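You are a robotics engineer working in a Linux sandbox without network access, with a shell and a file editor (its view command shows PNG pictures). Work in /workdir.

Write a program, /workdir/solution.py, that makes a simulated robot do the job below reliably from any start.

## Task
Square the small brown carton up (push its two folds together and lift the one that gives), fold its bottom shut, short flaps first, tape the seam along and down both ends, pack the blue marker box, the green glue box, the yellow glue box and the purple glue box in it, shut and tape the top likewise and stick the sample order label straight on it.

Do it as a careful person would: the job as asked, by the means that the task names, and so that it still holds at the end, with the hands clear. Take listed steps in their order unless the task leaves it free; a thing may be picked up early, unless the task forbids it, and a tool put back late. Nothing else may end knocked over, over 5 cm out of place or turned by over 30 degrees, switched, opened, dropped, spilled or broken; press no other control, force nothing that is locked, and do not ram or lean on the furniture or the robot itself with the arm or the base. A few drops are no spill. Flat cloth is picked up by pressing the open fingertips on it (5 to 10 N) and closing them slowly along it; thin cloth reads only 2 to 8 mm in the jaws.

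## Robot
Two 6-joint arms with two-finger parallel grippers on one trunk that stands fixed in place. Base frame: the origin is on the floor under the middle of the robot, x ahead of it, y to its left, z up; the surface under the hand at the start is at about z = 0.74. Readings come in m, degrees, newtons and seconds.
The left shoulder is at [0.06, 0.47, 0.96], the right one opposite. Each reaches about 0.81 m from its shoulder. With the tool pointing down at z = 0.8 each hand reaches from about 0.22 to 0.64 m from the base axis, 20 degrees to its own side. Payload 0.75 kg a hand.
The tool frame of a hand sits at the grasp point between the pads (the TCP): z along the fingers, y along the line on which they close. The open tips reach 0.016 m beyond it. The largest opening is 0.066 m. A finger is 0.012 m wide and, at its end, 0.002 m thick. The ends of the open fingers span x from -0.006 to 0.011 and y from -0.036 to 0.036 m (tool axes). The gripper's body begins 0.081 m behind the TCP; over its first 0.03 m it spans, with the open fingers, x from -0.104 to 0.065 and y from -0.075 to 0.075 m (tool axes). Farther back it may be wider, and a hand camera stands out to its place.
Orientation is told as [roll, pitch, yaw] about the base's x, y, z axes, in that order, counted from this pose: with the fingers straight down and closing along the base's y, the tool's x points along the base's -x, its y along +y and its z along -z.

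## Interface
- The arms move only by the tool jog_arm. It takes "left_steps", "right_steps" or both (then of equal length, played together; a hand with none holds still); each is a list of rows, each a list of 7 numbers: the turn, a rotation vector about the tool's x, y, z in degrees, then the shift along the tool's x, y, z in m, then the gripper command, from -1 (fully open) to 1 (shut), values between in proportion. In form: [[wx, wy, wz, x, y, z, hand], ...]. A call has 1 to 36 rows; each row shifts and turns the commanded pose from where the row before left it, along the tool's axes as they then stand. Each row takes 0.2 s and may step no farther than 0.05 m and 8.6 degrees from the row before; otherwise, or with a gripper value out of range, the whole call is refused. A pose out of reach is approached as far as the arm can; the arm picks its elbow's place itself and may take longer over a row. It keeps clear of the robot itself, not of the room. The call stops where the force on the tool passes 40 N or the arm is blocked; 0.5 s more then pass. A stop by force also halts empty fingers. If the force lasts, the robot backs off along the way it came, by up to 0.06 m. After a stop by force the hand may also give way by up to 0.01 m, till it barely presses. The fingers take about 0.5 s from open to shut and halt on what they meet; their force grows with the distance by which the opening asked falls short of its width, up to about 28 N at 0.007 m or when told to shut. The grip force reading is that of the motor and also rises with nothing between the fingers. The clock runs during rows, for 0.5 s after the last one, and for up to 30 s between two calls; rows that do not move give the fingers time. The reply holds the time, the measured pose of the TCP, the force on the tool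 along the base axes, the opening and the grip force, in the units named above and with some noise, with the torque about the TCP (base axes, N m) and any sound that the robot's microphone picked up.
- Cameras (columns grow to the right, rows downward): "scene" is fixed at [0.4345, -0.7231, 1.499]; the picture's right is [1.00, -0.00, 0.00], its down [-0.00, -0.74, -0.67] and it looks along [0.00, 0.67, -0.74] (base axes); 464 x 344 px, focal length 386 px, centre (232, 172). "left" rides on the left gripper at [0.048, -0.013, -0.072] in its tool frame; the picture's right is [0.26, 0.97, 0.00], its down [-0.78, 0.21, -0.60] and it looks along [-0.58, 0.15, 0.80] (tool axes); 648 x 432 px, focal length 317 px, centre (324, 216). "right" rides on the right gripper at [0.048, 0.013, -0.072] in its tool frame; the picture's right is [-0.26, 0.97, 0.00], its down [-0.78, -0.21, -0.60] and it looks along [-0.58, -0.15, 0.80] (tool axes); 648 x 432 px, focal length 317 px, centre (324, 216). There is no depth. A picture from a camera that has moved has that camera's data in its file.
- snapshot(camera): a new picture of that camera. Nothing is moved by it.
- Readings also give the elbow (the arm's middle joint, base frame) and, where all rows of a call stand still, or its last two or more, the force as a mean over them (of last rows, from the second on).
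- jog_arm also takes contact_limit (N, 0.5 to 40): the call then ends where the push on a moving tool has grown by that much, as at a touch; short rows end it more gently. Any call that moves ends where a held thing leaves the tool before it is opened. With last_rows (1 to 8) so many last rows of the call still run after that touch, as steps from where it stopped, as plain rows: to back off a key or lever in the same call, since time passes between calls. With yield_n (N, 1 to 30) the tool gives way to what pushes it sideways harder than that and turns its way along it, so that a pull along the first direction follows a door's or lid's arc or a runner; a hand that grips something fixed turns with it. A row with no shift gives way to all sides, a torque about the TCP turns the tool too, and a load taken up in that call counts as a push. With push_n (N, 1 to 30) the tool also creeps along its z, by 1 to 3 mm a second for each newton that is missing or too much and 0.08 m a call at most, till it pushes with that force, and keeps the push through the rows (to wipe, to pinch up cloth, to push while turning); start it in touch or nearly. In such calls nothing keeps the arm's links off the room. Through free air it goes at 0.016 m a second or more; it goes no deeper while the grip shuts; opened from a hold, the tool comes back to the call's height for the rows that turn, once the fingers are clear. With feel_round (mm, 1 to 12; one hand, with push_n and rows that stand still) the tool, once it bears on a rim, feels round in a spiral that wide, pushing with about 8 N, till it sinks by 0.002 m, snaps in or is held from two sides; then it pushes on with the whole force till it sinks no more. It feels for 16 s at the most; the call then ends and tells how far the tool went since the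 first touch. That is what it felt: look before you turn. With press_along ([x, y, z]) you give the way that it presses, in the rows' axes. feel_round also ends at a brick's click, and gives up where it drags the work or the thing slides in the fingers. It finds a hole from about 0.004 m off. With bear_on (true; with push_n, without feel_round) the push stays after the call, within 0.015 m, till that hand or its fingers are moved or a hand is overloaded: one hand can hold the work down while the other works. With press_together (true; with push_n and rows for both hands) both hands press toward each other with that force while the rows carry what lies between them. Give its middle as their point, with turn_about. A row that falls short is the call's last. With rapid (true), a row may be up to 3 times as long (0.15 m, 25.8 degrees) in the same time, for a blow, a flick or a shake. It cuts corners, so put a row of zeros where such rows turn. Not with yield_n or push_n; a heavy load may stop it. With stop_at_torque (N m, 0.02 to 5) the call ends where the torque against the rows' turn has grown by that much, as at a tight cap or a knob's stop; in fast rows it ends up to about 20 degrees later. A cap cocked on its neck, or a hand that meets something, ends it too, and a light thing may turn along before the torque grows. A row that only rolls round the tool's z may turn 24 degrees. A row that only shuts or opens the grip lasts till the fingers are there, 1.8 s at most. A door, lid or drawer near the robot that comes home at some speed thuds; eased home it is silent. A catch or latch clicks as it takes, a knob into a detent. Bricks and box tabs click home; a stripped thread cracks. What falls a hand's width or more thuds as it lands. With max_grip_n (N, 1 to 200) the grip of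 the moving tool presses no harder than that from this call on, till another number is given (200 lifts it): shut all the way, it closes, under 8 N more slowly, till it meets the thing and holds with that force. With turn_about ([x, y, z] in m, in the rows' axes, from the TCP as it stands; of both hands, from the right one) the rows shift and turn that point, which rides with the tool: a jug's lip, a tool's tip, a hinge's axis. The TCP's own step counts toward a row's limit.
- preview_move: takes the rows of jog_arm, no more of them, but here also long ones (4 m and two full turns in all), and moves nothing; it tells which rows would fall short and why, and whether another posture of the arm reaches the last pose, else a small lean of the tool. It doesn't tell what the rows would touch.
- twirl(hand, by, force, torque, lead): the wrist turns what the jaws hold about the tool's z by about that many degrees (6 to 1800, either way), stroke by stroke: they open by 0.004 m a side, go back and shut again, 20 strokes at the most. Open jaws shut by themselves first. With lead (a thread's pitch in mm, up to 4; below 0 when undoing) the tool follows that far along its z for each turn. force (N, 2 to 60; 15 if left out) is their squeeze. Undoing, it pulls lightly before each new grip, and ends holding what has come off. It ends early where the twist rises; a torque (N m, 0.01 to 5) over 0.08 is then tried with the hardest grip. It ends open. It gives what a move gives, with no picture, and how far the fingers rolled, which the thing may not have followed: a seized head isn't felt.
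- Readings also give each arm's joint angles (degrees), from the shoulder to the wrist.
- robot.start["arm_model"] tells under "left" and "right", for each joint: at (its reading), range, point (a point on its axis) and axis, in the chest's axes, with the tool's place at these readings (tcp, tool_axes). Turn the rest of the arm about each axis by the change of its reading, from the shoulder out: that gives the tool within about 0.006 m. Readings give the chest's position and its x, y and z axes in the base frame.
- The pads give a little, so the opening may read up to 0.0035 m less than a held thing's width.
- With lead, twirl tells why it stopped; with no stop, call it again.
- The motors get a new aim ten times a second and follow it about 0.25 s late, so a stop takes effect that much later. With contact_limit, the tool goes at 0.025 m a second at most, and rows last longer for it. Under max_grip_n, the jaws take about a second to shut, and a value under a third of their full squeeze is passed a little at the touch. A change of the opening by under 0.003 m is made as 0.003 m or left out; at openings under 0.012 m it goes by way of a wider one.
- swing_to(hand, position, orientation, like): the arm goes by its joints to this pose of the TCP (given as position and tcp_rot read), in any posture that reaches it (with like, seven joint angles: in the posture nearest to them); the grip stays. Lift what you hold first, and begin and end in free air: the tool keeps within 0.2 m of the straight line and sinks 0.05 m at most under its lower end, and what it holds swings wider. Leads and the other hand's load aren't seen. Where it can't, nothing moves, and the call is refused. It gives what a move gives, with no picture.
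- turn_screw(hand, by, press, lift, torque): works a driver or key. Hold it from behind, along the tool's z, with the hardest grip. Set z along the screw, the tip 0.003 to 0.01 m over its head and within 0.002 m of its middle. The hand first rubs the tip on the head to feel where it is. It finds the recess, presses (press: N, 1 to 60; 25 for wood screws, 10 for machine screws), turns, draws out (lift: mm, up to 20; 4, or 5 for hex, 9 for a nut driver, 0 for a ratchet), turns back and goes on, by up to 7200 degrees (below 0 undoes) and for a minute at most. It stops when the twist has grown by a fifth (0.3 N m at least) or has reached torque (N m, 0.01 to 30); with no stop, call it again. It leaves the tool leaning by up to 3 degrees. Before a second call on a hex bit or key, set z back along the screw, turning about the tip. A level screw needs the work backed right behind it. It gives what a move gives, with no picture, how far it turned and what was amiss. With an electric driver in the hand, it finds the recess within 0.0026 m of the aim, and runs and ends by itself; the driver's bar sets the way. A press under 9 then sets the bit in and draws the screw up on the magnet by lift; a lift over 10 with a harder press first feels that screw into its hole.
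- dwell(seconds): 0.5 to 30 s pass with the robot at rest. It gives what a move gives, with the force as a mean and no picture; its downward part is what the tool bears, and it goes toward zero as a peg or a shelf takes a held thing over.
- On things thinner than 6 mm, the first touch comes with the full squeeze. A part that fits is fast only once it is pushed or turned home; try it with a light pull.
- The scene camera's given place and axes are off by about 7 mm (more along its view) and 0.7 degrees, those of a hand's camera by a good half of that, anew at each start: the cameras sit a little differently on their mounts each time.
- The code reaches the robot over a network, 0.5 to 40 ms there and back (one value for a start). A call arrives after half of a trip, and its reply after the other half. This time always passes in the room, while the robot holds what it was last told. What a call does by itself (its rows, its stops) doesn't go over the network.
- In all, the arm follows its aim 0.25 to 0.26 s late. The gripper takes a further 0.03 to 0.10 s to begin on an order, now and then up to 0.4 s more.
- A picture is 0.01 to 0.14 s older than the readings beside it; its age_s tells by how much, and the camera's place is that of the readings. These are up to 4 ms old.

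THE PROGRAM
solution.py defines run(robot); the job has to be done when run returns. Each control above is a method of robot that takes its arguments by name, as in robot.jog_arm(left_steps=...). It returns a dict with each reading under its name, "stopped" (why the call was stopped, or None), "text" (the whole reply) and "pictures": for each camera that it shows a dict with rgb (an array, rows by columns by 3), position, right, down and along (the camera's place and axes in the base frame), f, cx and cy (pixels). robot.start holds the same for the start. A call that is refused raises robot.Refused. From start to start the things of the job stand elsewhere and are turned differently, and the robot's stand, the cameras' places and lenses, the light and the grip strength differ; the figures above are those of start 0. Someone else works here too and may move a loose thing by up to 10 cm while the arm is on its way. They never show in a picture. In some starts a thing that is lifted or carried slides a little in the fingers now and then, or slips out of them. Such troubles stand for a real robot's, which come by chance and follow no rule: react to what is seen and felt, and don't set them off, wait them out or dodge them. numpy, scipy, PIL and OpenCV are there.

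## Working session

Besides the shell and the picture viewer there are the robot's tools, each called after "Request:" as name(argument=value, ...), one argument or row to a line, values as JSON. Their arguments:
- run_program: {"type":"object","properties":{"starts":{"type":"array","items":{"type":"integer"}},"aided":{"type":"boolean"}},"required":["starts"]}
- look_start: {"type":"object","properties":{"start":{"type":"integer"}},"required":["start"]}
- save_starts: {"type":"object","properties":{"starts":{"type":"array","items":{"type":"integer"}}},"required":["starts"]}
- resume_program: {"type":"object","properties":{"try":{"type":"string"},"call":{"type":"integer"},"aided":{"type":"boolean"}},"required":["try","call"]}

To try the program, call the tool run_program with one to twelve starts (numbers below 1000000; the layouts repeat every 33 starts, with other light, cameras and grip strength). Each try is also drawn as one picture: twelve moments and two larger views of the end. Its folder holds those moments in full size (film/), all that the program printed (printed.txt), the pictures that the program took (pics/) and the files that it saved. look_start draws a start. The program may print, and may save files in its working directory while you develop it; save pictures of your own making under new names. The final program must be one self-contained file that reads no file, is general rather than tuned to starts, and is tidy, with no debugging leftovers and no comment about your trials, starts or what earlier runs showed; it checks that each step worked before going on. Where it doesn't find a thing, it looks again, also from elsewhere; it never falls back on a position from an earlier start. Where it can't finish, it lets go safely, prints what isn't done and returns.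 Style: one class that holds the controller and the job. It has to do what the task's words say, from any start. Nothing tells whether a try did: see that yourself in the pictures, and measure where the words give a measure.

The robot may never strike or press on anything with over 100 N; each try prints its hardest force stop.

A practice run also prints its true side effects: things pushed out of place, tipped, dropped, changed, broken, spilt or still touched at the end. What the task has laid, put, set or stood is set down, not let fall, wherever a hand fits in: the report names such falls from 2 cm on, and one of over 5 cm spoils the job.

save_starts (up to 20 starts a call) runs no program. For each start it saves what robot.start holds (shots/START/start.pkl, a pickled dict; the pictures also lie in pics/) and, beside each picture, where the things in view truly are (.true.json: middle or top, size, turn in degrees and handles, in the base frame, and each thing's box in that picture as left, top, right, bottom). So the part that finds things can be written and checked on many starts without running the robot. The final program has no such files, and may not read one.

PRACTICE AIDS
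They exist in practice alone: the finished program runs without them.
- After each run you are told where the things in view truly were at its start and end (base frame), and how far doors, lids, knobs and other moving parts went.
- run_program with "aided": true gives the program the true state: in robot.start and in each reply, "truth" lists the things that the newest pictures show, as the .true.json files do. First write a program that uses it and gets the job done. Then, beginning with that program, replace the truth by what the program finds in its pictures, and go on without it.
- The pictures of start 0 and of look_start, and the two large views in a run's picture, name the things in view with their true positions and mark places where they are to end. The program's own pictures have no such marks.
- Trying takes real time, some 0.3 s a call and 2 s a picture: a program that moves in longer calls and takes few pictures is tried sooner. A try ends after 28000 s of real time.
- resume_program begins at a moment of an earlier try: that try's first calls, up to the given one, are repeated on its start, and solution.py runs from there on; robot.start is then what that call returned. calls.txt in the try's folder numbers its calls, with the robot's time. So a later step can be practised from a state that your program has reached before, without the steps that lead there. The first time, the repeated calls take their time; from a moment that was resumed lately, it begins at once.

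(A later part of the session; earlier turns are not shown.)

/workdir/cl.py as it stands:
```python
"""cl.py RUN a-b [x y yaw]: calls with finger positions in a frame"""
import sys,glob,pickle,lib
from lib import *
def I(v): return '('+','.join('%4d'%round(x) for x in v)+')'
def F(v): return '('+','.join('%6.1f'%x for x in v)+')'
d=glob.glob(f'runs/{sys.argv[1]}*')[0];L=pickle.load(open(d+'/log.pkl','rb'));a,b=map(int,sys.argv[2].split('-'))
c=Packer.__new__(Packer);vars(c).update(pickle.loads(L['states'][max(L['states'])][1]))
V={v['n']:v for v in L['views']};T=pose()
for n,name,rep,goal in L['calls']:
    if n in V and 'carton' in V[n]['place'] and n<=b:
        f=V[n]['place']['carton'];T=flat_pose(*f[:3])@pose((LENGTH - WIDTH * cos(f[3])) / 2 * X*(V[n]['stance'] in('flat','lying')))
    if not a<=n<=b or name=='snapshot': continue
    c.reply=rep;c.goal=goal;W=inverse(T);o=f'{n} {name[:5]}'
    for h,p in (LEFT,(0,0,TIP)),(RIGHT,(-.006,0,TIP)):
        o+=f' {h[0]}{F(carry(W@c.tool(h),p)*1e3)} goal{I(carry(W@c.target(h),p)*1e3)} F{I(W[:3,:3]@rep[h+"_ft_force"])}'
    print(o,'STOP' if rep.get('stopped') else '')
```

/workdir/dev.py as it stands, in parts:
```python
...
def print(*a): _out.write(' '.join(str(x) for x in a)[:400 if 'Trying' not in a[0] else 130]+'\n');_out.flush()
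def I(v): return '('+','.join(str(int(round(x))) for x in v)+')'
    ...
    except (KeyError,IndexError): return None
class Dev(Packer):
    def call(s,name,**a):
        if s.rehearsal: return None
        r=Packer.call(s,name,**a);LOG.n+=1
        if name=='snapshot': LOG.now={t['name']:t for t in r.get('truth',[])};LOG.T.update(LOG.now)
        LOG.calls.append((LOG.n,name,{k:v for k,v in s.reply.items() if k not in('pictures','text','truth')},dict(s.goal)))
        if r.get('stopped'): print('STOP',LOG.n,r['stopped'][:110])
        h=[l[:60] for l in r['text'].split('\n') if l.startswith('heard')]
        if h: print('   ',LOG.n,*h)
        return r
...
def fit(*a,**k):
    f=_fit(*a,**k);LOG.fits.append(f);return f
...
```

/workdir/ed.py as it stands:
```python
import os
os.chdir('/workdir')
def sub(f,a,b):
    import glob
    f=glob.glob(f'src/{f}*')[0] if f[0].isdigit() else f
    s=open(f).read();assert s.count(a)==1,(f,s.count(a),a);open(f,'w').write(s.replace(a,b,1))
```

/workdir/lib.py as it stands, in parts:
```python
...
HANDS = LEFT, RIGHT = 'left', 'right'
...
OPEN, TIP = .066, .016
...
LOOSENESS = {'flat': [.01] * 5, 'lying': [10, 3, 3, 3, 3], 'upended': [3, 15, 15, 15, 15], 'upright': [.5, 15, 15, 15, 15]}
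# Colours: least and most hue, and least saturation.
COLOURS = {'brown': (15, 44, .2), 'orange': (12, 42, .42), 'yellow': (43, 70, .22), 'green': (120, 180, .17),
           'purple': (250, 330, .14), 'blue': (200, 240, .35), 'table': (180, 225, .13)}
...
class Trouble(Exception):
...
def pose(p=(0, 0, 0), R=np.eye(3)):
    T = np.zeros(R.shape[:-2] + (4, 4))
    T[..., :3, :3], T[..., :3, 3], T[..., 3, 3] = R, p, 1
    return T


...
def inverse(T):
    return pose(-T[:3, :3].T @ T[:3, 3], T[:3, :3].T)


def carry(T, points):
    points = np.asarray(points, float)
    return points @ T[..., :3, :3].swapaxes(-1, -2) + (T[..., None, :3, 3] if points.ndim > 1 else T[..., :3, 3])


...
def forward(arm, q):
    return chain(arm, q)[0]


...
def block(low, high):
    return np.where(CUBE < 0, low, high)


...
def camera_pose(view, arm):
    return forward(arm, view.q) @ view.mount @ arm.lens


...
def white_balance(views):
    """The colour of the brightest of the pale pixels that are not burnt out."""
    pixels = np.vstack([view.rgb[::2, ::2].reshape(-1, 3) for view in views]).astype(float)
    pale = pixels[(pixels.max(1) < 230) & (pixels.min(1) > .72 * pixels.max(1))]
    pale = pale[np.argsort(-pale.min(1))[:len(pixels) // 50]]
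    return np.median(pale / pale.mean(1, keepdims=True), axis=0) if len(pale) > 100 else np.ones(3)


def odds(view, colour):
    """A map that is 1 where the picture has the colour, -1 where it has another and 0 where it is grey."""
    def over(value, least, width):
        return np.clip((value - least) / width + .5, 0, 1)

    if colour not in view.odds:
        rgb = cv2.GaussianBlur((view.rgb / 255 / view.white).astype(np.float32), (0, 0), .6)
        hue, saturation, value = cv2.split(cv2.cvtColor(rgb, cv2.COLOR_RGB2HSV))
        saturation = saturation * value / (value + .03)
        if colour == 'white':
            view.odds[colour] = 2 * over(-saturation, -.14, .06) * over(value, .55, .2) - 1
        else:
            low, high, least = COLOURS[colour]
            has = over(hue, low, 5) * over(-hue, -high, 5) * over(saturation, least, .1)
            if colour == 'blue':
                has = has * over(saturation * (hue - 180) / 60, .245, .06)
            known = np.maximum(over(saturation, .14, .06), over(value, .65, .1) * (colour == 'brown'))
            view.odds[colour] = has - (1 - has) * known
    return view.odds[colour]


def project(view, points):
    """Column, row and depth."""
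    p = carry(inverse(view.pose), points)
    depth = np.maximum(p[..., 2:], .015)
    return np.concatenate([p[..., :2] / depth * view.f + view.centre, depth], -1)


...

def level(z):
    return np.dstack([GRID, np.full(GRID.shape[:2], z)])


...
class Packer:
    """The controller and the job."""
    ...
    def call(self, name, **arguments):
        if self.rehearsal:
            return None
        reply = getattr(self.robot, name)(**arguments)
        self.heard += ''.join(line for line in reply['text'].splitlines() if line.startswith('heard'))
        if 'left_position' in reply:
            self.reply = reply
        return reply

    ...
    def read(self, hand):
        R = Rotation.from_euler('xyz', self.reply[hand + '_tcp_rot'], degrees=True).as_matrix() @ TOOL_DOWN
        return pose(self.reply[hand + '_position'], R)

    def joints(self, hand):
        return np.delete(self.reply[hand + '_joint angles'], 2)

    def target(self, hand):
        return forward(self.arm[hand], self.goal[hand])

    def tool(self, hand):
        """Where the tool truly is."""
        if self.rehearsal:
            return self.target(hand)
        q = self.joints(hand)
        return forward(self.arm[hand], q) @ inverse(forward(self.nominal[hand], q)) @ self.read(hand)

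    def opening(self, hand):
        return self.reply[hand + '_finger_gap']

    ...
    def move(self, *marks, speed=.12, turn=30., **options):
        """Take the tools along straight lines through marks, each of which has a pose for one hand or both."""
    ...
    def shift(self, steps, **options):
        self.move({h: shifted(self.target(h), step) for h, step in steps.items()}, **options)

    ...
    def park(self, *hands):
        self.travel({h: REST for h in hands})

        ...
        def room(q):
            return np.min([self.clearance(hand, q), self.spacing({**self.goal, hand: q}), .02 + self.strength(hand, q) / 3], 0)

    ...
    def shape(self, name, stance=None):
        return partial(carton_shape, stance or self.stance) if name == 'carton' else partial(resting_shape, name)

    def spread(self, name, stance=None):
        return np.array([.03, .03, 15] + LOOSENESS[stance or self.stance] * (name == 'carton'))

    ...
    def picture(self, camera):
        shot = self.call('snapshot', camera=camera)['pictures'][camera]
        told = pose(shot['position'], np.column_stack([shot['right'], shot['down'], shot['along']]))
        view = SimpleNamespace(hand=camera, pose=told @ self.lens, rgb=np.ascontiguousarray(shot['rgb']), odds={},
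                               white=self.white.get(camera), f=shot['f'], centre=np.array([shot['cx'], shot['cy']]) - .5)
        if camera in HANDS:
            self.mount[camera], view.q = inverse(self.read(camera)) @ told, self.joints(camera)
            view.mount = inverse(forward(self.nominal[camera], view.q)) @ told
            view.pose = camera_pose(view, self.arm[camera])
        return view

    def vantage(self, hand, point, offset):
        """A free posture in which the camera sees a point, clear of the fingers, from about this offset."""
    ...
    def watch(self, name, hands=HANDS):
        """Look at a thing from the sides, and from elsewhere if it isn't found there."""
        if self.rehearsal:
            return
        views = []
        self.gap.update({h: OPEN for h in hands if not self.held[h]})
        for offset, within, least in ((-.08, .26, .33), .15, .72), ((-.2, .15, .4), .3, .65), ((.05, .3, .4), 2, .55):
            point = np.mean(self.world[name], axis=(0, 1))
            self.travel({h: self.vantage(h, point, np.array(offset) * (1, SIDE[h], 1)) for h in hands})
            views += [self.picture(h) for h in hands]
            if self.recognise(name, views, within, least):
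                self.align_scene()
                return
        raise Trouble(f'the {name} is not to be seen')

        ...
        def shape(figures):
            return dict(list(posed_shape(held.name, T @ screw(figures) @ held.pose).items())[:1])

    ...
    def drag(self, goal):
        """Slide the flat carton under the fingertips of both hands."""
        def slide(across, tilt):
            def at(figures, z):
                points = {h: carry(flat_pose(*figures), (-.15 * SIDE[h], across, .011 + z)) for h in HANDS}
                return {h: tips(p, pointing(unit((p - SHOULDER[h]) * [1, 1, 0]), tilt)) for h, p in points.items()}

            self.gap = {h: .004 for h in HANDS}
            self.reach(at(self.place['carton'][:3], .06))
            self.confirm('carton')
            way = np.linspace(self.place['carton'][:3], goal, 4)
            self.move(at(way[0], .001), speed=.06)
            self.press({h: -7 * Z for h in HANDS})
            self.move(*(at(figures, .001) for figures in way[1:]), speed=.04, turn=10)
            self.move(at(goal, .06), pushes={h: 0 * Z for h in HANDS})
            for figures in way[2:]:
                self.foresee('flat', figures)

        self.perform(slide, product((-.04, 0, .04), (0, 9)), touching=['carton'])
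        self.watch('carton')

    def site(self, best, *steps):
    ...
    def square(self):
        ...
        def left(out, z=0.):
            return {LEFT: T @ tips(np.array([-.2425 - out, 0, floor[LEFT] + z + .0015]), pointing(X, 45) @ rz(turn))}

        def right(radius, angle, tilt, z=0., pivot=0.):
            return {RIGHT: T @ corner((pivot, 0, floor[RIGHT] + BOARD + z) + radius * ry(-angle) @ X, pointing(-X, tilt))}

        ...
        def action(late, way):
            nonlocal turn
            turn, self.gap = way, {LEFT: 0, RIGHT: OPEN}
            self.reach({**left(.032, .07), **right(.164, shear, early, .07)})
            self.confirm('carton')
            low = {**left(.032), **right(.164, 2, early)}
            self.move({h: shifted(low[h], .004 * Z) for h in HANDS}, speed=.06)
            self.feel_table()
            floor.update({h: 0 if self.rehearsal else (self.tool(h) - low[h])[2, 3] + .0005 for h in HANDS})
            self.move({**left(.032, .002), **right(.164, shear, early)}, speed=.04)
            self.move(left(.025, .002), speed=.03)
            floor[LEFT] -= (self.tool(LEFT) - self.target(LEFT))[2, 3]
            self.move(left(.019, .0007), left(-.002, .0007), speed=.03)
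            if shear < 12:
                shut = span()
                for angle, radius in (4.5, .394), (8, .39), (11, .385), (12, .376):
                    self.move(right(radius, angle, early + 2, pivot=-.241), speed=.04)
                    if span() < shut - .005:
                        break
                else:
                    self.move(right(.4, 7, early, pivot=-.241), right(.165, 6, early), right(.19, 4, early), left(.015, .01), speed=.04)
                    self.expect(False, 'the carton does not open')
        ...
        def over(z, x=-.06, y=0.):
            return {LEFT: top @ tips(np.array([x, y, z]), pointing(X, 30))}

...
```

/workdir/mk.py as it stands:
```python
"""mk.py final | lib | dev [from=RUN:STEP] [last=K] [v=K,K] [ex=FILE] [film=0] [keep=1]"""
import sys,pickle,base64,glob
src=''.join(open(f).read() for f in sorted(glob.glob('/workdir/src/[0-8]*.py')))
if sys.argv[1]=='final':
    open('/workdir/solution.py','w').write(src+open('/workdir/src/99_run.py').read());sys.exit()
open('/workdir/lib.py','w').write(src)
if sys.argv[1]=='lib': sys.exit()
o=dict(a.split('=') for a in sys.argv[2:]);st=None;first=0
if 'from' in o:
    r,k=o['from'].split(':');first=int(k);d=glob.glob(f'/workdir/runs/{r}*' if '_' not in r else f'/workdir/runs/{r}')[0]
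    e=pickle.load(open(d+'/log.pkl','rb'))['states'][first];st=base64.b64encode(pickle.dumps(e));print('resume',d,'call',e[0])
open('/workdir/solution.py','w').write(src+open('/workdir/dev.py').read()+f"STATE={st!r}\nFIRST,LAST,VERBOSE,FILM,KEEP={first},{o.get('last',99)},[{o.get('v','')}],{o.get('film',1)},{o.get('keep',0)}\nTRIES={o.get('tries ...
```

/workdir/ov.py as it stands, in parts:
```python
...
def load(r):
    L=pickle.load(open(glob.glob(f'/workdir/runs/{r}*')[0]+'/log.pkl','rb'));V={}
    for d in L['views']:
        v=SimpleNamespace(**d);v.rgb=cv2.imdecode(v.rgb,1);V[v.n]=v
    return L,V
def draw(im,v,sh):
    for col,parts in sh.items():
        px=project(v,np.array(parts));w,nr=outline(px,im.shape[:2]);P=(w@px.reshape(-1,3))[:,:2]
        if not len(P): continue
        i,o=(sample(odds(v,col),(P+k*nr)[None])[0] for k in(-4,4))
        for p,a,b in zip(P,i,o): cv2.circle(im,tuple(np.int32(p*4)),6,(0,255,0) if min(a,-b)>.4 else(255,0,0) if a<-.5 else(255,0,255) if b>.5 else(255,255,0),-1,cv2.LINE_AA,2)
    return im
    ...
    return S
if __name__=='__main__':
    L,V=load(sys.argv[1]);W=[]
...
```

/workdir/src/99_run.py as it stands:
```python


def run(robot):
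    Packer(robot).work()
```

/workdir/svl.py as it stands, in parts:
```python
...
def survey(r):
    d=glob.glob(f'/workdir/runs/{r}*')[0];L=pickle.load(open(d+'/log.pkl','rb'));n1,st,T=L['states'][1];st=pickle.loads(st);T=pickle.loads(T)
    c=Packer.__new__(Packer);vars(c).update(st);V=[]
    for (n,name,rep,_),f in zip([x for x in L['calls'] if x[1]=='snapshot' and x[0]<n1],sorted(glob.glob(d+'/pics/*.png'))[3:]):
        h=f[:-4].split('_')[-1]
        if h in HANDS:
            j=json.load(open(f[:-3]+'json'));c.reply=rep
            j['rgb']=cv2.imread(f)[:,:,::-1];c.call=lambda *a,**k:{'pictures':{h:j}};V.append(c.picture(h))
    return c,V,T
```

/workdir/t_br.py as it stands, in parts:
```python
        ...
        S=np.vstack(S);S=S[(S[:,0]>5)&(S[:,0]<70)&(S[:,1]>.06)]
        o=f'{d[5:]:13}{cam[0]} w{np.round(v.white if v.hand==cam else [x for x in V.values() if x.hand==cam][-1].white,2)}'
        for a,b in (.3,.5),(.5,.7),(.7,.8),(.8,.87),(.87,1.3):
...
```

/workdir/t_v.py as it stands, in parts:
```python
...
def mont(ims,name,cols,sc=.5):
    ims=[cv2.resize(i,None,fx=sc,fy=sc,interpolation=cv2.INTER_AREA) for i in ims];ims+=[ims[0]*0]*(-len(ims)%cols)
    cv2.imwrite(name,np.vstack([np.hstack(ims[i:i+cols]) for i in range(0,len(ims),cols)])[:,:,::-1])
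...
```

```bash
cd /workdir && cat runs/090_start103/pics/007_left.json; head -12 runs/090_start103/calls.txt; cat > t_ev.py <<'E'
"""t_ev.py [s|w|c] RUNS: shares of the fits in surveys / watches / confirms with the present lib"""
from ov import *
import glob,json,os
from PIL import Image
np.set_printoptions(precision=2,suppress=True,linewidth=200)
src=open('dev.py').read();exec(src[src.index('def I('):src.index('class Dev')])
def survey_views(d,L):
    c=Packer.__new__(Packer);vars(c).update(pickle.loads(L['states'][1][1]));n1=L['states'][1][0]
    files=[f for f in sorted(glob.glob(d+'/pics/*.png')) if not f.split('/')[-1].startswith('000')]
    snaps=[(n,rep) for n,name,rep,g in L['calls'] if name=='snapshot' and n<=n1];V=[]
    for f,(n,rep) in zip(files,snaps):
        cam=f.split('_')[-1][:-4]
        if cam=='scene': continue
        j=json.load(open(f[:-3]+'json'));c.reply=rep
        told=pose(j['position'],np.column_stack([j['right'],j['down'],j['along']]));q=c.joints(cam)
        v=SimpleNamespace(hand=cam,rgb=np.array(Image.open(f).convert('RGB')),odds={},white=c.white[cam],f=j['f'],centre=np.array([j['cx'],j['cy']])-.5,q=q,mount=inverse(forward(c.nominal[cam],q))@told,n=n)
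        v.pose=camera_pose(v,c.arm[cam]);V.append(v)
    V=V[-22:]
    for h in HANDS:
        w=white_balance([v for v in V if v.hand==h])
        for v in V:
            if v.hand==h: v.white=w
    return c,V
if __name__=='__main__':
  for d in sorted(sum((glob.glob(f'runs/{r}*') for r in sys.argv[2:]),[])):
    L,V=load(d[5:]);o=f'{d[5:]:13}'
    if 's' in sys.argv[1] and 1 in L['states'] and 0 in L['states']:
        c,S=survey_views(d,L)
        for n,f in c.place.items():
            r=fit(S,c.shape(n),f,c.spread(n));o+=f' {n[:3]} {r.share:.2f} {r.count:4d}'
    if 'w' in sys.argv[1]:
        for n,v in V.items():
            if v.hand=='left' and n+1 in V and V[n+1].hand=='right' and 'carton' in v.place and not any(v.held.values()) and v.step>1:
                r=fit([v,V[n+1]],partial(carton_shape,v.stance),v.place['carton'],np.array([.03,.03,15]+LOOSENESS[v.stance]));o+=f' {v.step}:{r.share*100:.0f}'
    if 'c' in sys.argv[1]:
        for n,v in V.items():
            if v.hand=='scene' and 'carton' in v.place and V.get(n-1,v).hand!='right' and v.white is not None:
                r=fit([v],partial(carton_shape,v.stance),v.place['carton'],np.r_[.03,.03,15,np.array(LOOSENESS[v.stance])/10],.02);o+=f' {r.count}/{r.wrong}'
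    print(o,flush=True)
E
time python3 t_ev.py s 087 088 090; time python3 t_ev.py w 087 088 089 090; python3 t_ev.py c 088 090
```

```text
{"position": [0.3944, 0.4201, 1.2063], "right": [-0.929, 0.3561, -0.1008], "down": [0.3429, 0.9307, 0.1273], "along": [0.1392, 0.0837, -0.9867], "f": 316.8, "cx": 324.0, "cy": 216.0, "age_s": 0.034}1 2.8 s jog_arm
2 3.5 s swing_to
3 6.4 s jog_arm
4 7.2 s swing_to
5 8.1 s jog_arm
6 8.1 s snapshot
7 8.2 s snapshot
8 13.3 s jog_arm
9 13.3 s snapshot
10 13.3 s snapshot
11 15.1 s jog_arm
12 15.1 s snapshot
087_start66   car 0.97 2008 gun 0.79  606 lab 0.79  402 yel 0.96  544 pur 1.00  384 gre 0.95  289 blu 0.87  604
087_start68   car 0.93 2268 gun 0.73  709 lab 0.84  619 yel 0.71  318 pur 0.75  126 gre 0.92  194 blu 0.78  353
087_start69   car 0.99 2248 gun 0.89  785 lab 0.70  401 yel 0.95  317 pur 0.97  271 gre 0.99  599 blu 0.79  271
087_start70   car 0.98 1944 gun 0.80  540 lab 0.69  421 yel 0.96  355 pur 1.00  249 gre 0.98  740 blu 0.86  709
088_start66   car 0.97 2009 gun 0.81  607 lab 0.78  408 yel 0.95  541 pur 1.00  387 gre 0.95  296 blu 0.86  595
088_start68   car 0.93 2258 gun 0.68  661 lab 0.84  615 yel 0.70  310 pur 0.73  124 gre 0.90  194 blu 0.78  352
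088_start69   car 0.98 2196 gun 0.88  787 lab 0.69  402 yel 0.92  300 pur 0.96  268 gre 0.99  607 blu 0.79  267
090_start101  car 0.88 2287 gun 0.77  815 lab 0.82  608 yel 0.98  483 pur 0.71  111 gre 0.89  227 blu 0.88  420
090_start103  car 0.95 1618 gun 0.70  444 lab 0.60  339 yel 0.85  272 pur 1.00  247 gre 0.99  628 blu 0.84  653
090_start104  car 0.90 2301 gun 0.81  937 lab 0.84  644 yel 0.71  285 pur 0.99  174 gre 0.99  617 blu 0.90  329
090_start106  car 0.95 2570 gun 0.75  781 lab 0.91  740 yel 0.71  288 pur 0.84  161 gre 0.99  208 blu 0.82  432
087_start66   2:100 2:100 2:94 3:82 4:88 5:80 5:79
087_start68  
087_start69   2:100 2:99 2:95 3:96 4:89 5:98 8:92 9:90
087_start70   2:91 3:93 4:88 5:95 8:82 9:80
088_start66   2:90 3:85 4:92 5:84 5:94 8:89 9:83 14:81 15:95
088_start68   2:93 2:94
088_start69   2:96 3:97 4:89 5:97 8:92 9:86 12:88 14:84 14:83 14:86 14:85 14:86 14:86
089_start68   2:74 3:79
090_start101  2:95 2:88 2:93 2:88 3:79 4:69 4:79 5:83 8:69 8:83 9:72
090_start103  2:90 3:72 4:70 4:84 5:76 5:86 8:72 8:94 9:71 9:81
090_start104  2:87 3:82 4:79 5:87 8:76 9:75
090_start106  2:78 3:72 4:68 4:88 5:70 5:60
088_start66   76/1 149/0 57/25 65/40 93/41 95/37 62/35 84/26 94/16 84/4 77/21 78/25 85/35 81/32 83/33 75/19 70/27 63/11 108/1 104/0 86/0
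088_start68   80/8 102/2 99/2 98/2
088_start69   92/0 89/0 122/0 56/6 70/2 88/4 91/0 62/2 99/1 97/4 105/12 104/10 106/8 106/8 99/3 45/4 87/8 89/7
090_start101  84/8 98/0 106/0 98/0 99/0 94/3 65/0 51/5 51/4 65/1 99/0 37/11 49/7
090_start103  82/8 98/0 75/14 34/30 18/46 18/47 58/19 40/5 93/1 14/7 38/21
090_start104  80/19 67/2 117/0 95/1 95/0 101/9 34/9 102/1 110/0 90/6
090_start106  80/1 80/0 28/32 25/25 29/38 31/54
real	0m29.755s
user	0m33.517s
sys	0m0.841s

real	0m8.984s
user	0m8.939s
sys	0m0.189s
```

```bash
cd /workdir && python3 - <<'E'
from ed import *
sub('08', """            low, high, least = COLOURS[colour]
""", """            low, high, least = COLOURS[colour]
            saturation = saturation * (1 + over(value, .79, .16))
""")
sub('00', "'brown': (15, 44, .2)", "'brown': (15, 47, .2)")
E
python3 mk.py lib; (python3 t_ev.py s 087 090 > /tmp/a.txt &  python3 t_ev.py w 087 088 089 090; python3 t_ev.py c 088 090; wait; cat /tmp/a.txt)
```

```text
087_start66   2:100 2:100 2:95 3:93 4:95 5:95 5:95
087_start68  
087_start69   2:100 2:99 2:95 3:96 4:97 5:98 8:98 9:98
087_start70   2:92 3:94 4:95 5:95 8:93 9:93
088_start66   2:92 3:93 4:95 5:94 5:96 8:98 9:97 14:95 15:97
088_start68   2:94 2:94
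088_start69   2:96 3:97 4:93 5:98 8:98 9:95 12:89 14:99 14:96 14:99 14:98 14:99 14:99
089_start68   2:78 3:84
090_start101  2:96 2:89 2:94 2:94 3:91 4:90 4:85 5:93 8:96 8:92 9:89
090_start103  2:93 3:82 4:89 4:85 5:97 5:96 8:92 8:93 9:80 9:85
090_start104  2:93 3:95 4:93 5:95 8:96 9:91
090_start106  2:95 3:95 4:93 4:90 5:91 5:97
088_start66   77/0 149/0 86/5 107/5 95/12 93/11 96/15 107/9 111/8 94/2 99/7 97/12 104/16 101/15 101/19 84/4 98/5 96/11 119/0 116/0 96/1
088_start68   80/8 102/2 99/2 99/2
088_start69   92/0 90/0 126/0 88/5 75/0 95/4 97/0 63/2 104/0 116/0 113/7 112/11 122/6 113/5 119/2 60/0 115/2 112/2
090_start101  84/7 98/0 103/0 100/0 100/0 114/3 64/0 71/0 65/4 76/0 99/0 52/0 58/7
090_start103  82/8 97/0 132/3 86/1 75/0 68/1 99/4 60/0 99/1 52/3 90/6
090_start104  80/19 67/2 117/0 95/1 95/0 101/9 32/11 105/1 110/0 90/6
090_start106  88/1 85/0 68/4 52/8 68/0 68/28
087_start66   car 0.97 2038 gun 0.86  669 lab 0.79  402 yel 0.96  567 pur 1.00  416 gre 0.96  310 blu 0.95  703
087_start68   car 0.93 2274 gun 0.74  791 lab 0.84  619 yel 0.72  327 pur 0.71  126 gre 0.88  195 blu 0.83  372
087_start69   car 0.99 2254 gun 0.89  796 lab 0.70  401 yel 0.95  326 pur 0.97  280 gre 0.99  615 blu 0.83  299
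087_start70   car 0.98 1943 gun 0.80  553 lab 0.69  421 yel 0.96  355 pur 1.00  274 gre 0.98  747 blu 0.91  758
090_start101  car 0.88 2290 gun 0.79  846 lab 0.82  608 yel 0.99  505 pur 0.71  112 gre 0.87  232 blu 0.91  438
090_start103  car 0.96 1667 gun 0.77  508 lab 0.60  339 yel 0.86  296 pur 1.00  269 gre 0.99  658 blu 0.95  769
090_start104  car 0.91 2346 gun 0.83  961 lab 0.84  644 yel 0.74  316 pur 0.99  182 gre 0.99  632 blu 0.82  294
090_start106  car 0.96 2619 gun 0.82  897 lab 0.91  740 yel 0.73  316 pur 0.85  180 gre 0.99  245 blu 0.86  479
```

```bash
cd /workdir && cat > t_e2.py <<'E'
from t_ev import *
W=[]
for a in sys.argv[1:]:
    r,n=a.split(':');d=glob.glob(f'runs/{r}*')[0];L,V=load(r);c,S=survey_views(d,L);sh=c.shape(n)(c.place[n]);T=[]
    for v in S:
        f=fit([v],c.shape(n),c.place[n],c.spread(n)/1e3,.005);T.append((f.wrong,f.count,v))
    T.sort(key=lambda t:-t[0]);print(a,[(t[1],t[0]) for t in T[:8]])
    for _,_,v in T[:6]:
        im=draw(v.rgb.copy(),v,sh);p=np.int32(np.clip(project(v,np.mean(list(sh.values())[0],axis=(0,1)))[:2],[108,108],[540,324]));W.append(np.ascontiguousarray(im[p[1]-108:p[1]+108,p[0]-108:p[0]+108]))
mont(W,'v/a.png',6,1)
E
python3 t_e2.py 090_start103:label 090_start103:gun 090_start101:purple 090_start104:yellow 087_start68:gun
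```

```text
090_start103:label [(np.int64(0), np.int64(63)), (np.int64(8), np.int64(61)), (np.int64(18), np.int64(43)), (np.int64(64), np.int64(28)), (np.int64(7), np.int64(9)), (np.int64(13), np.int64(6)), (np.int64(16), np.int64(6)), (np.int64(16), np.int64(4))]
090_start103:gun [(np.int64(31), np.int64(26)), (np.int64(32), np.int64(22)), (np.int64(33), np.int64(22)), (np.int64(129), np.int64(20)), (np.int64(85), np.int64(16)), (np.int64(33), np.int64(14)), (np.int64(14), np.int64(10)), (np.int64(110), np.int64(9))]
090_start101:purple [(np.int64(0), np.int64(12)), (np.int64(1), np.int64(10)), (np.int64(3), np.int64(10)), (np.int64(0), np.int64(9)), (np.int64(16), np.int64(3)), (np.int64(26), np.int64(0)), (0, 0), (np.int64(0), np.int64(0))]
090_start104:yellow [(np.int64(10), np.int64(22)), (np.int64(0), np.int64(20)), (np.int64(11), np.int64(16)), (np.int64(25), np.int64(15)), (np.int64(3), np.int64(11)), (np.int64(0), np.int64(10)), (np.int64(0), np.int64(9)), (np.int64(0), np.int64(9))]
087_start68:gun [(np.int64(36), np.int64(54)), (np.int64(35), np.int64(51)), (np.int64(21), np.int64(34)), (np.int64(77), np.int64(30)), (np.int64(103), np.int64(22)), (np.int64(117), np.int64(17)), (np.int64(44), np.int64(14)), (np.int64(70), np.int64(14))]
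```

View /workdir/v/a.png

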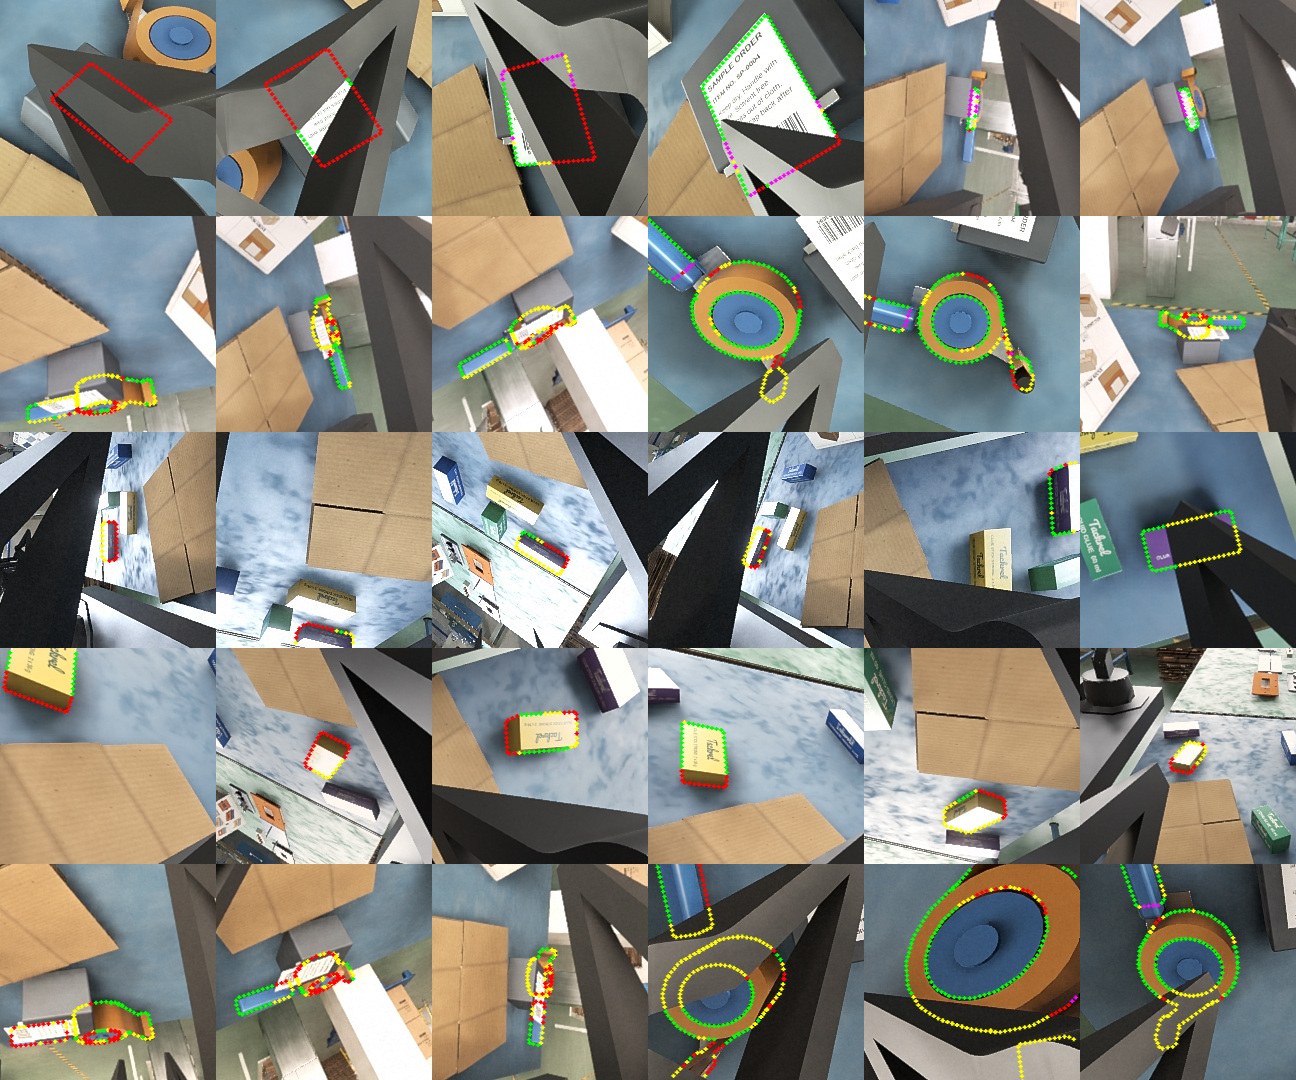

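```bash
cd /workdir && cat > t_fm.py <<'E'
from t_ev import *
W=[]
def fingers(gap): return np.array([[(x*w, jaw*(gap/2+y*t), z) for x,y in product((-1,1),(0,1)) for w,t,z in ((.0085,.003,.018),(.026,.024,-.045))] for jaw in (-1,1)])
for r in '090_start103','090_start106','088_start69':
    L,V=load(r);R={n:rep for n,_,rep,_ in L['calls']}
    for cam in HANDS:
        vs=[v for v in V.values() if v.hand==cam]
        v=vs[len(vs)//2];im=v.rgb.copy()
        for c in project(v,carry(v.tool[cam],fingers(R[v.n][cam+'_finger_gap']))): cv2.polylines(im,[cv2.convexHull(np.int32(c[:,:2]))],True,(255,0,0),1)
        W.append(im)
mont(W,'v/a.png',2,.8)
E
python3 t_fm.py
```

```text
(no output)
```

View /workdir/v/a.png

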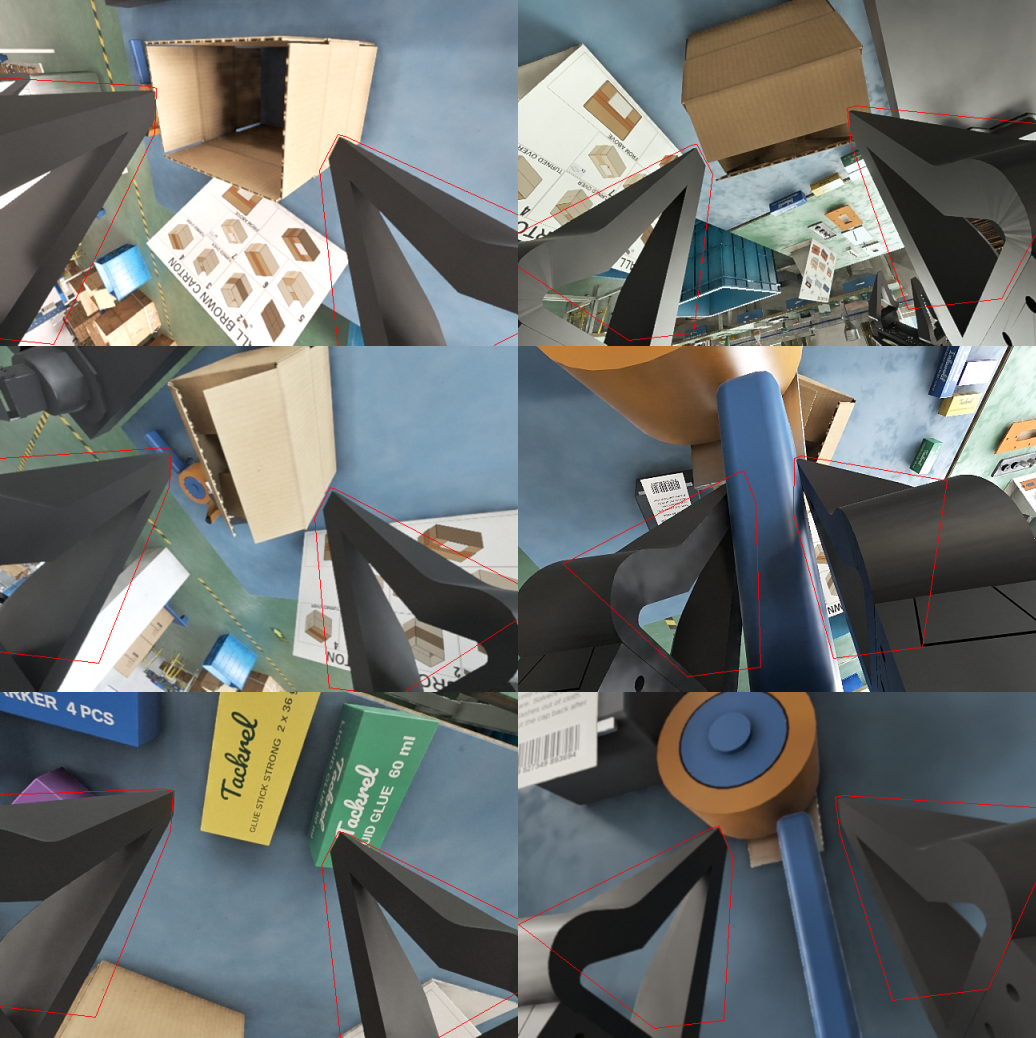

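```bash
cd /workdir && cat src/07_calibration.py src/70_label.py
```

```text
# ---- Calibration


def features(view):
    grey = cv2.cvtColor(view.rgb, cv2.COLOR_RGB2GRAY)
    points, keys = cv2.SIFT_create(1500, contrastThreshold=.015, enable_precise_upscale=True).detectAndCompute(grey, None)
    if len(points) < 12:
        return np.ones((2, 3)), np.zeros((2, 128))
    rays = np.c_[(np.array([p.pt for p in points]) - view.centre) / view.f, np.ones(len(points))]
    return rays, np.sqrt(keys / keys.sum(1, keepdims=True))


def shared_points(views):
    """Pairs of views, and the rays along which both see the same point."""
    found, pairs, rays = [features(view) for view in views], [], []
    for i, j in combinations(range(len(views)), 2):
        (a, b), (A, B) = (found[i][0], found[j][0]), (views[i].pose, views[j].pose)
        alike = found[i][1] @ found[j][1].T
        best, (second, top) = alike.argmax(1), np.partition(alike, -2)[:, -2:].T
        skew = np.cross(unit(a @ A[:3, :3].T), unit(b[best] @ B[:3, :3].T)) @ unit(A[:3, 3] - B[:3, 3])
        k = np.flatnonzero((alike.argmax(0)[best] == np.arange(len(a))) & (1 - top < .6 * (1 - second))
                           & (np.abs(skew) < .2) & (norm(a - b[best]) > .02))
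        if len(k) >= 12:
            good = cv2.findEssentialMat(a[k, :2], b[best[k], :2], np.eye(3), cv2.USAC_ACCURATE, .999, .003)[1]
            if good is not None and good.sum() >= 10:
                k = k[good.ravel() > 0][:200]
                pairs += [(i, j)] * len(k)
                rays += list(unit(np.stack([a[k], b[best[k]]], 1)))
    return np.array(pairs), np.array(rays)


def camera_pose(view, arm):
    return forward(arm, view.q) @ view.mount @ arm.lens


def calibration(views, pairs, rays):
    """Models of both arms under which the views agree with each other, or None."""
    def arms(x):
        return {h: arm_model(h, errors) for h, errors in zip(HANDS, x.reshape(2, -1) * SPREAD)}

    def misses(x):
        arm = arms(x)
        T = np.array([camera_pose(view, arm[view.hand]) for view in views])[pairs]
        d = np.einsum('nkij,nkj->nki', T[..., :3, :3], rays)
        normals = np.cross(unit(T[:, :1, :3, 3] - T[:, 1:, :3, 3]), d)
        return views[0].f * np.sum(normals[:, 0] * d[:, 1], 1) / norm(normals.reshape(-1, 6))

    if len(pairs) < 500:
        return None
    x, prior = np.zeros(2 * len(SPREAD)), np.eye(2 * len(SPREAD))
    for scale in np.r_[np.geomspace(30, .5, 12), [.5] * 4]:
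        miss = misses(x)
        weight = .5 / np.hypot(scale, miss)
        J = np.array([misses(x + e) - misses(x - e) for e in prior / 1000]).T * 500 * weight[:, None]
        x = x - np.linalg.solve(J.T @ J + prior, J.T @ (miss * weight) + x)
    return arms(x) if np.median(np.abs(miss)) < .6 else None


def triangulated(views, pairs, rays):
    """The points in the room that pairs of views agree on."""
    T = np.array([view.pose for view in views])[pairs]
    d, eyes = np.einsum('nkij,nkj->nki', T[..., :3, :3], rays), T[..., :3, 3]
    across = np.eye(3) - d[..., None] * d[..., None, :]
    points = np.einsum('nij,nkjl,nkl->ni', np.linalg.pinv(across.sum(1)), across, eyes)
    miss = norm(np.einsum('nkij,nkj->nki', across, points[:, None] - eyes)).sum(1)
    return points[(miss < .002) & (norm(np.cross(d[:, 0], d[:, 1])) > .25)]

    # ---- The label

    def take_label(self, turn, dip, yaw):
        """Pinch the end of the label that stands out from the feeder, and draw it off."""
        def at(back, x=0., z=0.):
            T = flat_pose(*self.place['label'], FEEDER_TOP - .001)
            return {RIGHT: T @ label_grasp(turn, dip, yaw, x - .042, z) @ pose(-back * Z)}

        clear, self.gap[RIGHT] = .025 + .025 * sin(yaw), .016 + .03 * sin(dip)
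        self.reach(at(clear, -.004, .045))
        self.confirm('label')
        self.move(at(clear))
        self.settle(RIGHT)
        self.move(at(0), speed=.04)
        self.settle(RIGHT)
        self.grip({RIGHT: 0})
        sheet = inverse(label_grasp(turn, 0, yaw)) @ pose(R=ry(DROOP)) @ pose(.041 * X)
        self.held[RIGHT] = SimpleNamespace(name='label', pose=sheet, **vars(EMPTY))
        self.move(at(0, -.006, .012), at(0, -.013, .06), at(0, -.018, .13), speed=.06)
        self.held[RIGHT].points = beads(cuboid(sheet, (*LABEL[:2], .02)))

    def label_place(self):
        return self.rim() @ pose((0, -.04, .002))

    def rubber(self, x, y, z):
        return {LEFT: self.label_place() @ corner(np.array([x, y, z]), pointing(-Y, 50))}

    def lay_label(self):
        """Lay the label on the right flap, far edge first, and hold it down with the left hand while the right lets go."""
        def at(a, dip, z=0.):
            T = self.label_place() @ pose((.057, 0, z) - .098 * ry(a) @ X, ry(dip + DROOP)) @ pose(.041 * X)
            return {RIGHT: T @ inverse(held.pose)}

        held, self.gap[LEFT] = self.held[RIGHT], OPEN
        self.reach(at(38, 25, .04))
        self.travel({LEFT: self.vantage(LEFT, self.label_place()[:3, 3], np.array([.05, .1, .3]))})
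        self.confirm('carton', LEFT)
        self.inspect(RIGHT, LEFT, .003, droop=5)
        self.move(at(38, 25, .02))
        self.settle(RIGHT)
        self.move(at(38, 25), at(28, 28), at(18, 35), at(9, 40), speed=.03)
        self.held[RIGHT], self.gap[LEFT] = None, .03
        self.reach(self.rubber(.03, .08, .05))
        self.move(self.rubber(.03, 0, .03), self.rubber(.03, 0, .001), speed=.05)
        self.press({LEFT: -8 * Z})
        self.grip({RIGHT: .008})
        self.shift({RIGHT: self.rim()[:3, :3] @ (-.025, 0, .004)}, speed=.03)
        self.shift({RIGHT: .07 * Z - .1 * Y}, speed=.06)
        self.move(self.rubber(-.04, 0, .001), speed=.04)
        self.move(self.rubber(-.04, .05, .06), pushes={LEFT: 0 * Z})

    def find_label(self):
        """How the label lies on the carton, or None."""
        if self.rehearsal:
            return np.zeros(3)
        self.gap[LEFT] = OPEN
        self.park(RIGHT)
        for offset in (-.02, .05, .3), (-.1, .1, .35):
            self.travel({LEFT: self.vantage(LEFT, self.label_place()[:3, 3], np.array(offset))})
            view = self.confirm('carton', LEFT)
            found = fit([view], lambda f: posed_shape('label', self.label_place() @ flat_pose(*f, 0)), np.zeros(3),
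                        np.array([.02, .02, 10]))
            if found.share > .6 and found.count > 25:
                return found.figures
        return None

    def label(self):
        def action(*variant):
            self.take_label(*variant)
            self.perform(self.lay_label, touching=['carton'])

        if self.held[RIGHT]:
            self.perform(self.lay_label, touching=['carton'])
        elif not self.tries or self.find_label() is None:
            self.park(LEFT)
            self.watch('label', [RIGHT])
            grasps = sorted(product((1, -1), (15, 22, 30, 38, 45), (0, 20, 40, 55)), key=lambda g: 2 * g[1] + g[2])
            self.perform(action, grasps, [RIGHT], ['label', 'feeder'])
        figures = self.find_label()
        self.expect(figures is not None, 'the label is not on the carton')
        self.expect(abs(figures[2]) < 8, 'the label is not straight')

    def rub_label(self):
        """Rub the label down along both sides, from its middle outward."""
        def action():
            self.gap[LEFT] = .03
            self.reach(self.rubber(0, .05, .06))
            self.confirm('carton')
            for y, x in product((-.022, .022), (.038, -.038)):
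                self.move(self.rubber(0, y, .02), pushes={LEFT: 0 * Z})
                self.move(self.rubber(0, y, .001), speed=.04, pushes={LEFT: -7 * Z})
                self.move(self.rubber(x, y, .001), speed=.04)
                self.move(self.rubber(x, y, .02), speed=.06, pushes={LEFT: 0 * Z})
            self.shift({LEFT: .05 * Z})

        self.perform(action, hands=[LEFT], touching=['carton'])
```

```bash
cd /workdir && python3 - <<'E'
from ed import *
sub('08', """            view.odds[colour] = has - (1 - has) * known
""", """            view.odds[colour] = has - (1 - has) * known
        for corners in view.fingers:
            cv2.fillConvexPoly(view.odds[colour], cv2.convexHull(np.int32(corners)), 0)
""")
sub('08', "where it has another and 0 where it is grey.", "where it has another and 0 where it is grey or hidden.")
sub('30', """rgb=np.ascontiguousarray(shot['rgb']), odds={},
""", """rgb=np.ascontiguousarray(shot['rgb']), odds={}, fingers=[],
""")
sub('30', """            view.pose = camera_pose(view, self.arm[camera])
        return view
""", """            view.pose = camera_pose(view, self.arm[camera])
            view.fingers = finger_outlines(view, self.tool(camera), self.opening(camera))
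        return view
""")
sub('08', """def level(z):""", '''def finger_outlines(view, tool, gap):
    """Pixels between which the camera's own fingers hide the room."""
    tip, root = (project(view, carry(tool, block((-.8 * x, gap / 2, z), (x, gap / 2 + y, z)) * [[[1, 1, 1]], [[1, -1, 1]]]))[..., :2]
                 for x, y, z in ((.009, .003, .018), (.024, .022, -.04)))
    return np.hstack([tip, tip + 4 * (root - tip)])


def level(z):''')
sub('30', """        views = []
        self.gap.update({h: OPEN for h in hands if not self.held[h]})
""", """        views, hands = [], [h for h in hands if not self.held[h]]
        self.park(*(h for h in HANDS if h not in hands))
        self.gap.update({h: OPEN for h in hands})
""")
sub('60', """        self.park(RIGHT)
        self.watch('carton', [LEFT])
""", """        self.watch('carton')
""")
sub('70', """            self.park(LEFT)
            self.watch('label', [RIGHT])""", """            self.watch('label', [RIGHT])""")
s=open('ov.py').read()
s=s.replace("V[v.n]=v\n","V[v.n]=v\n        if not hasattr(v,'fingers'): v.fingers=finger_outlines(v,v.tool[v.hand],[r for n,_,r,_ in L['calls'] if n==v.n][0][v.hand+'_finger_gap']) if v.hand in HANDS else []\n")
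open('ov.py','w').write(s)
s=open('t_ev.py').read()
s=s.replace("V.append(v)","v.fingers=finger_outlines(v,c.tool(cam),c.opening(cam));V.append(v)")
open('t_ev.py','w').write(s)
E
grep -n "def carry" -A4 src/05_math.py; python3 mk.py lib; python3 t_ev.py s 090 087_start69; sed -n '/== 2/,/== 3/p' runs/090_start101/out.txt | cut -c1-150;  python3 cl.py 090_start101 160-185
```

```text
82:def carry(T, points):
83-    points = np.asarray(points, float)
84-    return points @ T[..., :3, :3].swapaxes(-1, -2) + (T[..., None, :3, 3] if points.ndim > 1 else T[..., :3, 3])
85-
86-
087_start69   car 0.99 2051 gun 0.90  618 lab 0.99  364 yel 0.96  307 pur 0.98  236 gre 1.00  567 blu 0.83  244
090_start101  car 0.88 2101 gun 0.79  707 lab 0.97  561 yel 0.98  444 pur 0.72  101 gre 0.92  180 blu 0.92  403
090_start103  car 0.97 1513 gun 0.78  462 lab 0.90  306 yel 0.87  272 pur 1.00  242 gre 0.99  622 blu 0.95  749
090_start104  car 0.93 2176 gun 0.84  831 lab 0.98  610 yel 0.71  271 pur 0.99  156 gre 0.99  574 blu 0.83  279
090_start106  car 0.97 2430 gun 0.83  802 lab 0.97  709 yel 0.70  271 pur 0.84  162 gre 0.99  206 blu 0.85  448
== 2 square the carton up n94 t206
  do action [28, -90] [0, 0]
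  conf 97 carton (-2,0,0) 98 0
STOP 104 stopped in row 5 (left hand): the force on the tool passed its limit at 48 N (the readings are from after the 
Trying to square the carton up: stopped in row 5 (left hand): the force on the tool passed its limit at 48 N (the readings are fro
  see 118 carton  (394,84,-73,2,0,0,0,0) moved(2,-6,0) err(0,-3,0) 0.95 359
  do slide [-0.04, 0] [0, 0]
  conf 122 carton (-2,-2,0) 106 0
  see 130 carton  (392,87,-73,2,0,0,0,0) moved(2,-3,-1) err(-2,-4,-1) 0.88 321
  do action [28, -90] [0, 0]
  conf 134 carton (-2,-1,0) 98 0
STOP 141 stopped in row 5 (left hand): the force on the tool passed its limit at 47 N (the readings are from after the 
Trying to square the carton up: stopped in row 5 (left hand): the force on the tool passed its limit at 47 N (the readings are fro
  see 155 carton  (392,87,-73,2,0,0,0,0) moved(1,0,0) err(-1,-4,-1) 0.93 352
  do action [28, -90] [0, 0]
  conf 159 carton (-2,-1,0) 99 0
  see 185 carton  (386,132,-70,82,2,0,0,-1) moved(13,-19,3) err(0,-4,0) 0.88 314
[187] end B(382,145,742) y-70 t0 LW84 
== 3 stand it on its top n187 t374
160 jog_a l(-258.5,  -0.7,   4.5) goal(-256,   0,   5) F(  -1,  -3,   3) r( 182.3,   0.0,  13.9) goal( 182,   0,  13) F(   1,  -3,   2) 
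161 jog_a l(-258.4,   0.7,   1.7) goal(-256,   0,   3) F(  -1,  -2,   3) r( 182.3,  -0.4,  10.7) goal( 182,   0,  11) F(   1,  -4,   1) 
162 jog_a l(-258.0,   0.7,   1.2) goal(-256,   0,   1) F(  -7,  -3,  10) r( 182.3,  -0.4,   9.6) goal( 182,   0,   9) F(   0,  -4,   2) 
163 jog_a l(-257.9,   0.8,   1.0) goal(-256,   0,  -1) F( -13,  -6,  21) r( 182.1,   0.2,   7.6) goal( 182,   0,   7) F(   1,  -6,   2) 
164 jog_a l(-258.0,   0.9,   1.1) goal(-256,   0,  -1) F( -12,  -5,  21) r( 182.1,   0.5,   7.7) goal( 182,   0,   5) F(   3,  -6,   5) 
165 jog_a l(-257.8,  -0.5,   1.7) goal(-256,   0,   3) F(   1,   2,  -6) r( 182.2,   0.1,   7.9) goal( 182,   0,   8) F(  -2,   5,  -1) 
166 jog_a l(-249.2,   0.3,   2.8) goal(-249,   0,   3) F(  -1,  -2,   1) r( 182.5,   0.0,   7.9) goal( 182,   0,   8) F(  -3,   4,  -2) 
167 jog_a l(-224.4,  -1.0,   1.0) goal(-222,   0,   3) F(  -2,  -3,   4) r( 183.0,  -0.2,   7.9) goal( 182,   0,   8) F(  -1,   4,  -2) 
168 jog_a l(-224.6,  -0.0,   0.8) goal(-222,   0,   3) F(  -9,  -3,   9) r( 180.7,   3.0,  29.8) goal( 170,   0,  33) F(   7,   4,  -3) 
169 jog_a l(-224.6,  -0.0,   0.7) goal(-222,   0,   3) F(  -9,  -3,  10) r( 178.7,   2.8,  50.4) goal( 163,   0,  57) F(   9,  -1,  -2) 
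170 jog_a l(-224.7,   0.0,   0.7) goal(-222,   0,   3) F(  -8,  -3,  11) r( 171.7,   3.9,  71.1) goal( 155,   0,  76) F(   9,   0,  -2) 
171 jog_a l(-225.4,   1.1,   0.6) goal(-222,   0,   3) F( -10,  -2,  10) r( 164.4,   7.0,  78.4) goal( 145,   0,  81) F(  12,  -2,   0) 
172 jog_a l(-225.2,   1.6,   0.6) goal(-222,   0,   3) F(  -9,  -2,  11) r(   5.5,   6.1, 177.5) goal(   4,   0, 162) F(   5,  -7,   6) 
173 jog_a l(-225.2,   1.6,   0.6) goal(-222,   0,   3) F(  -9,  -2,  10) r(   0.0,   6.7, 177.3) goal(  -1,   0, 158) F(   8,  -5,   9) 
174 jog_a l(-186.8,   0.9, 211.0) goal(-186,   0, 212) F(  -4,  -3,  -3) r(  -7.8,   4.6, 177.1) goal(  -7,   0, 157) F(   3,  -2,  10) 
175 jog_a l(-185.0,   1.3, 176.3) goal(-186,   0, 172) F(   0,   3,  17) r(  -6.0,   6.2, 176.8) goal(  -7,   0, 157) F(   3,   1,  11) 
176 jog_a l(-185.1,   1.6, 176.2) goal(-186,   0, 172) F(   0,   3,  23) r(  -6.1,   6.3, 176.7) goal(  -7,   0, 157) F(   1,   1,   9) 
177 jog_a l(-214.1,   1.9, 170.3) goal(-212,   0, 166) F(   1,   3,  14) r( -26.5,   0.4, 161.4) goal( -27,   0, 161) F(   6, -10,  -2) 
178 jog_a l(-214.3,   1.9, 170.2) goal(-212,   0, 166) F(   1,   3,  15) r(  33.0,  -2.8, 237.7) goal(  33,   0, 241) F(  -4,   7,   0) 
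179 jog_a l(-270.1,   1.5, 132.4) goal(-269,   0, 134) F(   4,   4,   0) r(  33.2,  -2.6, 238.3) goal(  33,   0, 241) F(  -3,   5,  -1) 
180 dwell l(-270.9,   1.0, 132.3) goal(-269,   0, 134) F(   4,   3,  -1) r(  33.6,  -2.9, 239.4) goal(  33,   0, 241) F(  -3,   5,   0) 
181 jog_a l(-161.5,  -1.2, 221.5) goal(-162,   0, 223) F(   1,   0,  -3) r(  33.9,  -3.0, 240.3) goal(  33,   0, 241) F(  -4,   4,   0) 
182 jog_a l(-304.1, -13.2, 347.6) goal(-302, -15, 348) F(   3,   4,   2) r(  33.9,  -2.9, 240.9) goal(  33,   0, 241) F(  -4,   6,   0) 
183 jog_a l(-304.3, -13.7, 347.4) goal(-302, -15, 348) F(   2,   4,   2) r(  66.9,-121.5, 347.9) goal(  67,-124, 348) F(  -3,   6,   4) 
```

```bash
cd /workdir && python3 - <<'E'
from ed import *
sub('50', """            self.move({**left(.032, .002), **right(.164, shear, early)}, speed=.04)
            self.move(left(.025, .002), speed=.03)
            floor[LEFT] -= (self.tool(LEFT) - self.target(LEFT))[2, 3]
            self.move(left(.019, .0007), left(-.002, .0007), speed=.03)
""", """            table = self.tool(LEFT)[2, 3]
            self.move({**left(.032, .002), **right(.164, shear, early)}, speed=.04)
            for out in .025, .016, .007, -.002:
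                floor[LEFT] += max(0, table + .002 - self.tool(LEFT)[2, 3])
                self.move(left(out, .002), speed=.03)
            self.shift({LEFT: (table + .0005 - self.tool(LEFT)[2, 3]) * Z})
""")
E
python3 mk.py dev from=090_start101:2 last=2
```

```text
resume /workdir/runs/090_start101 call 94
```

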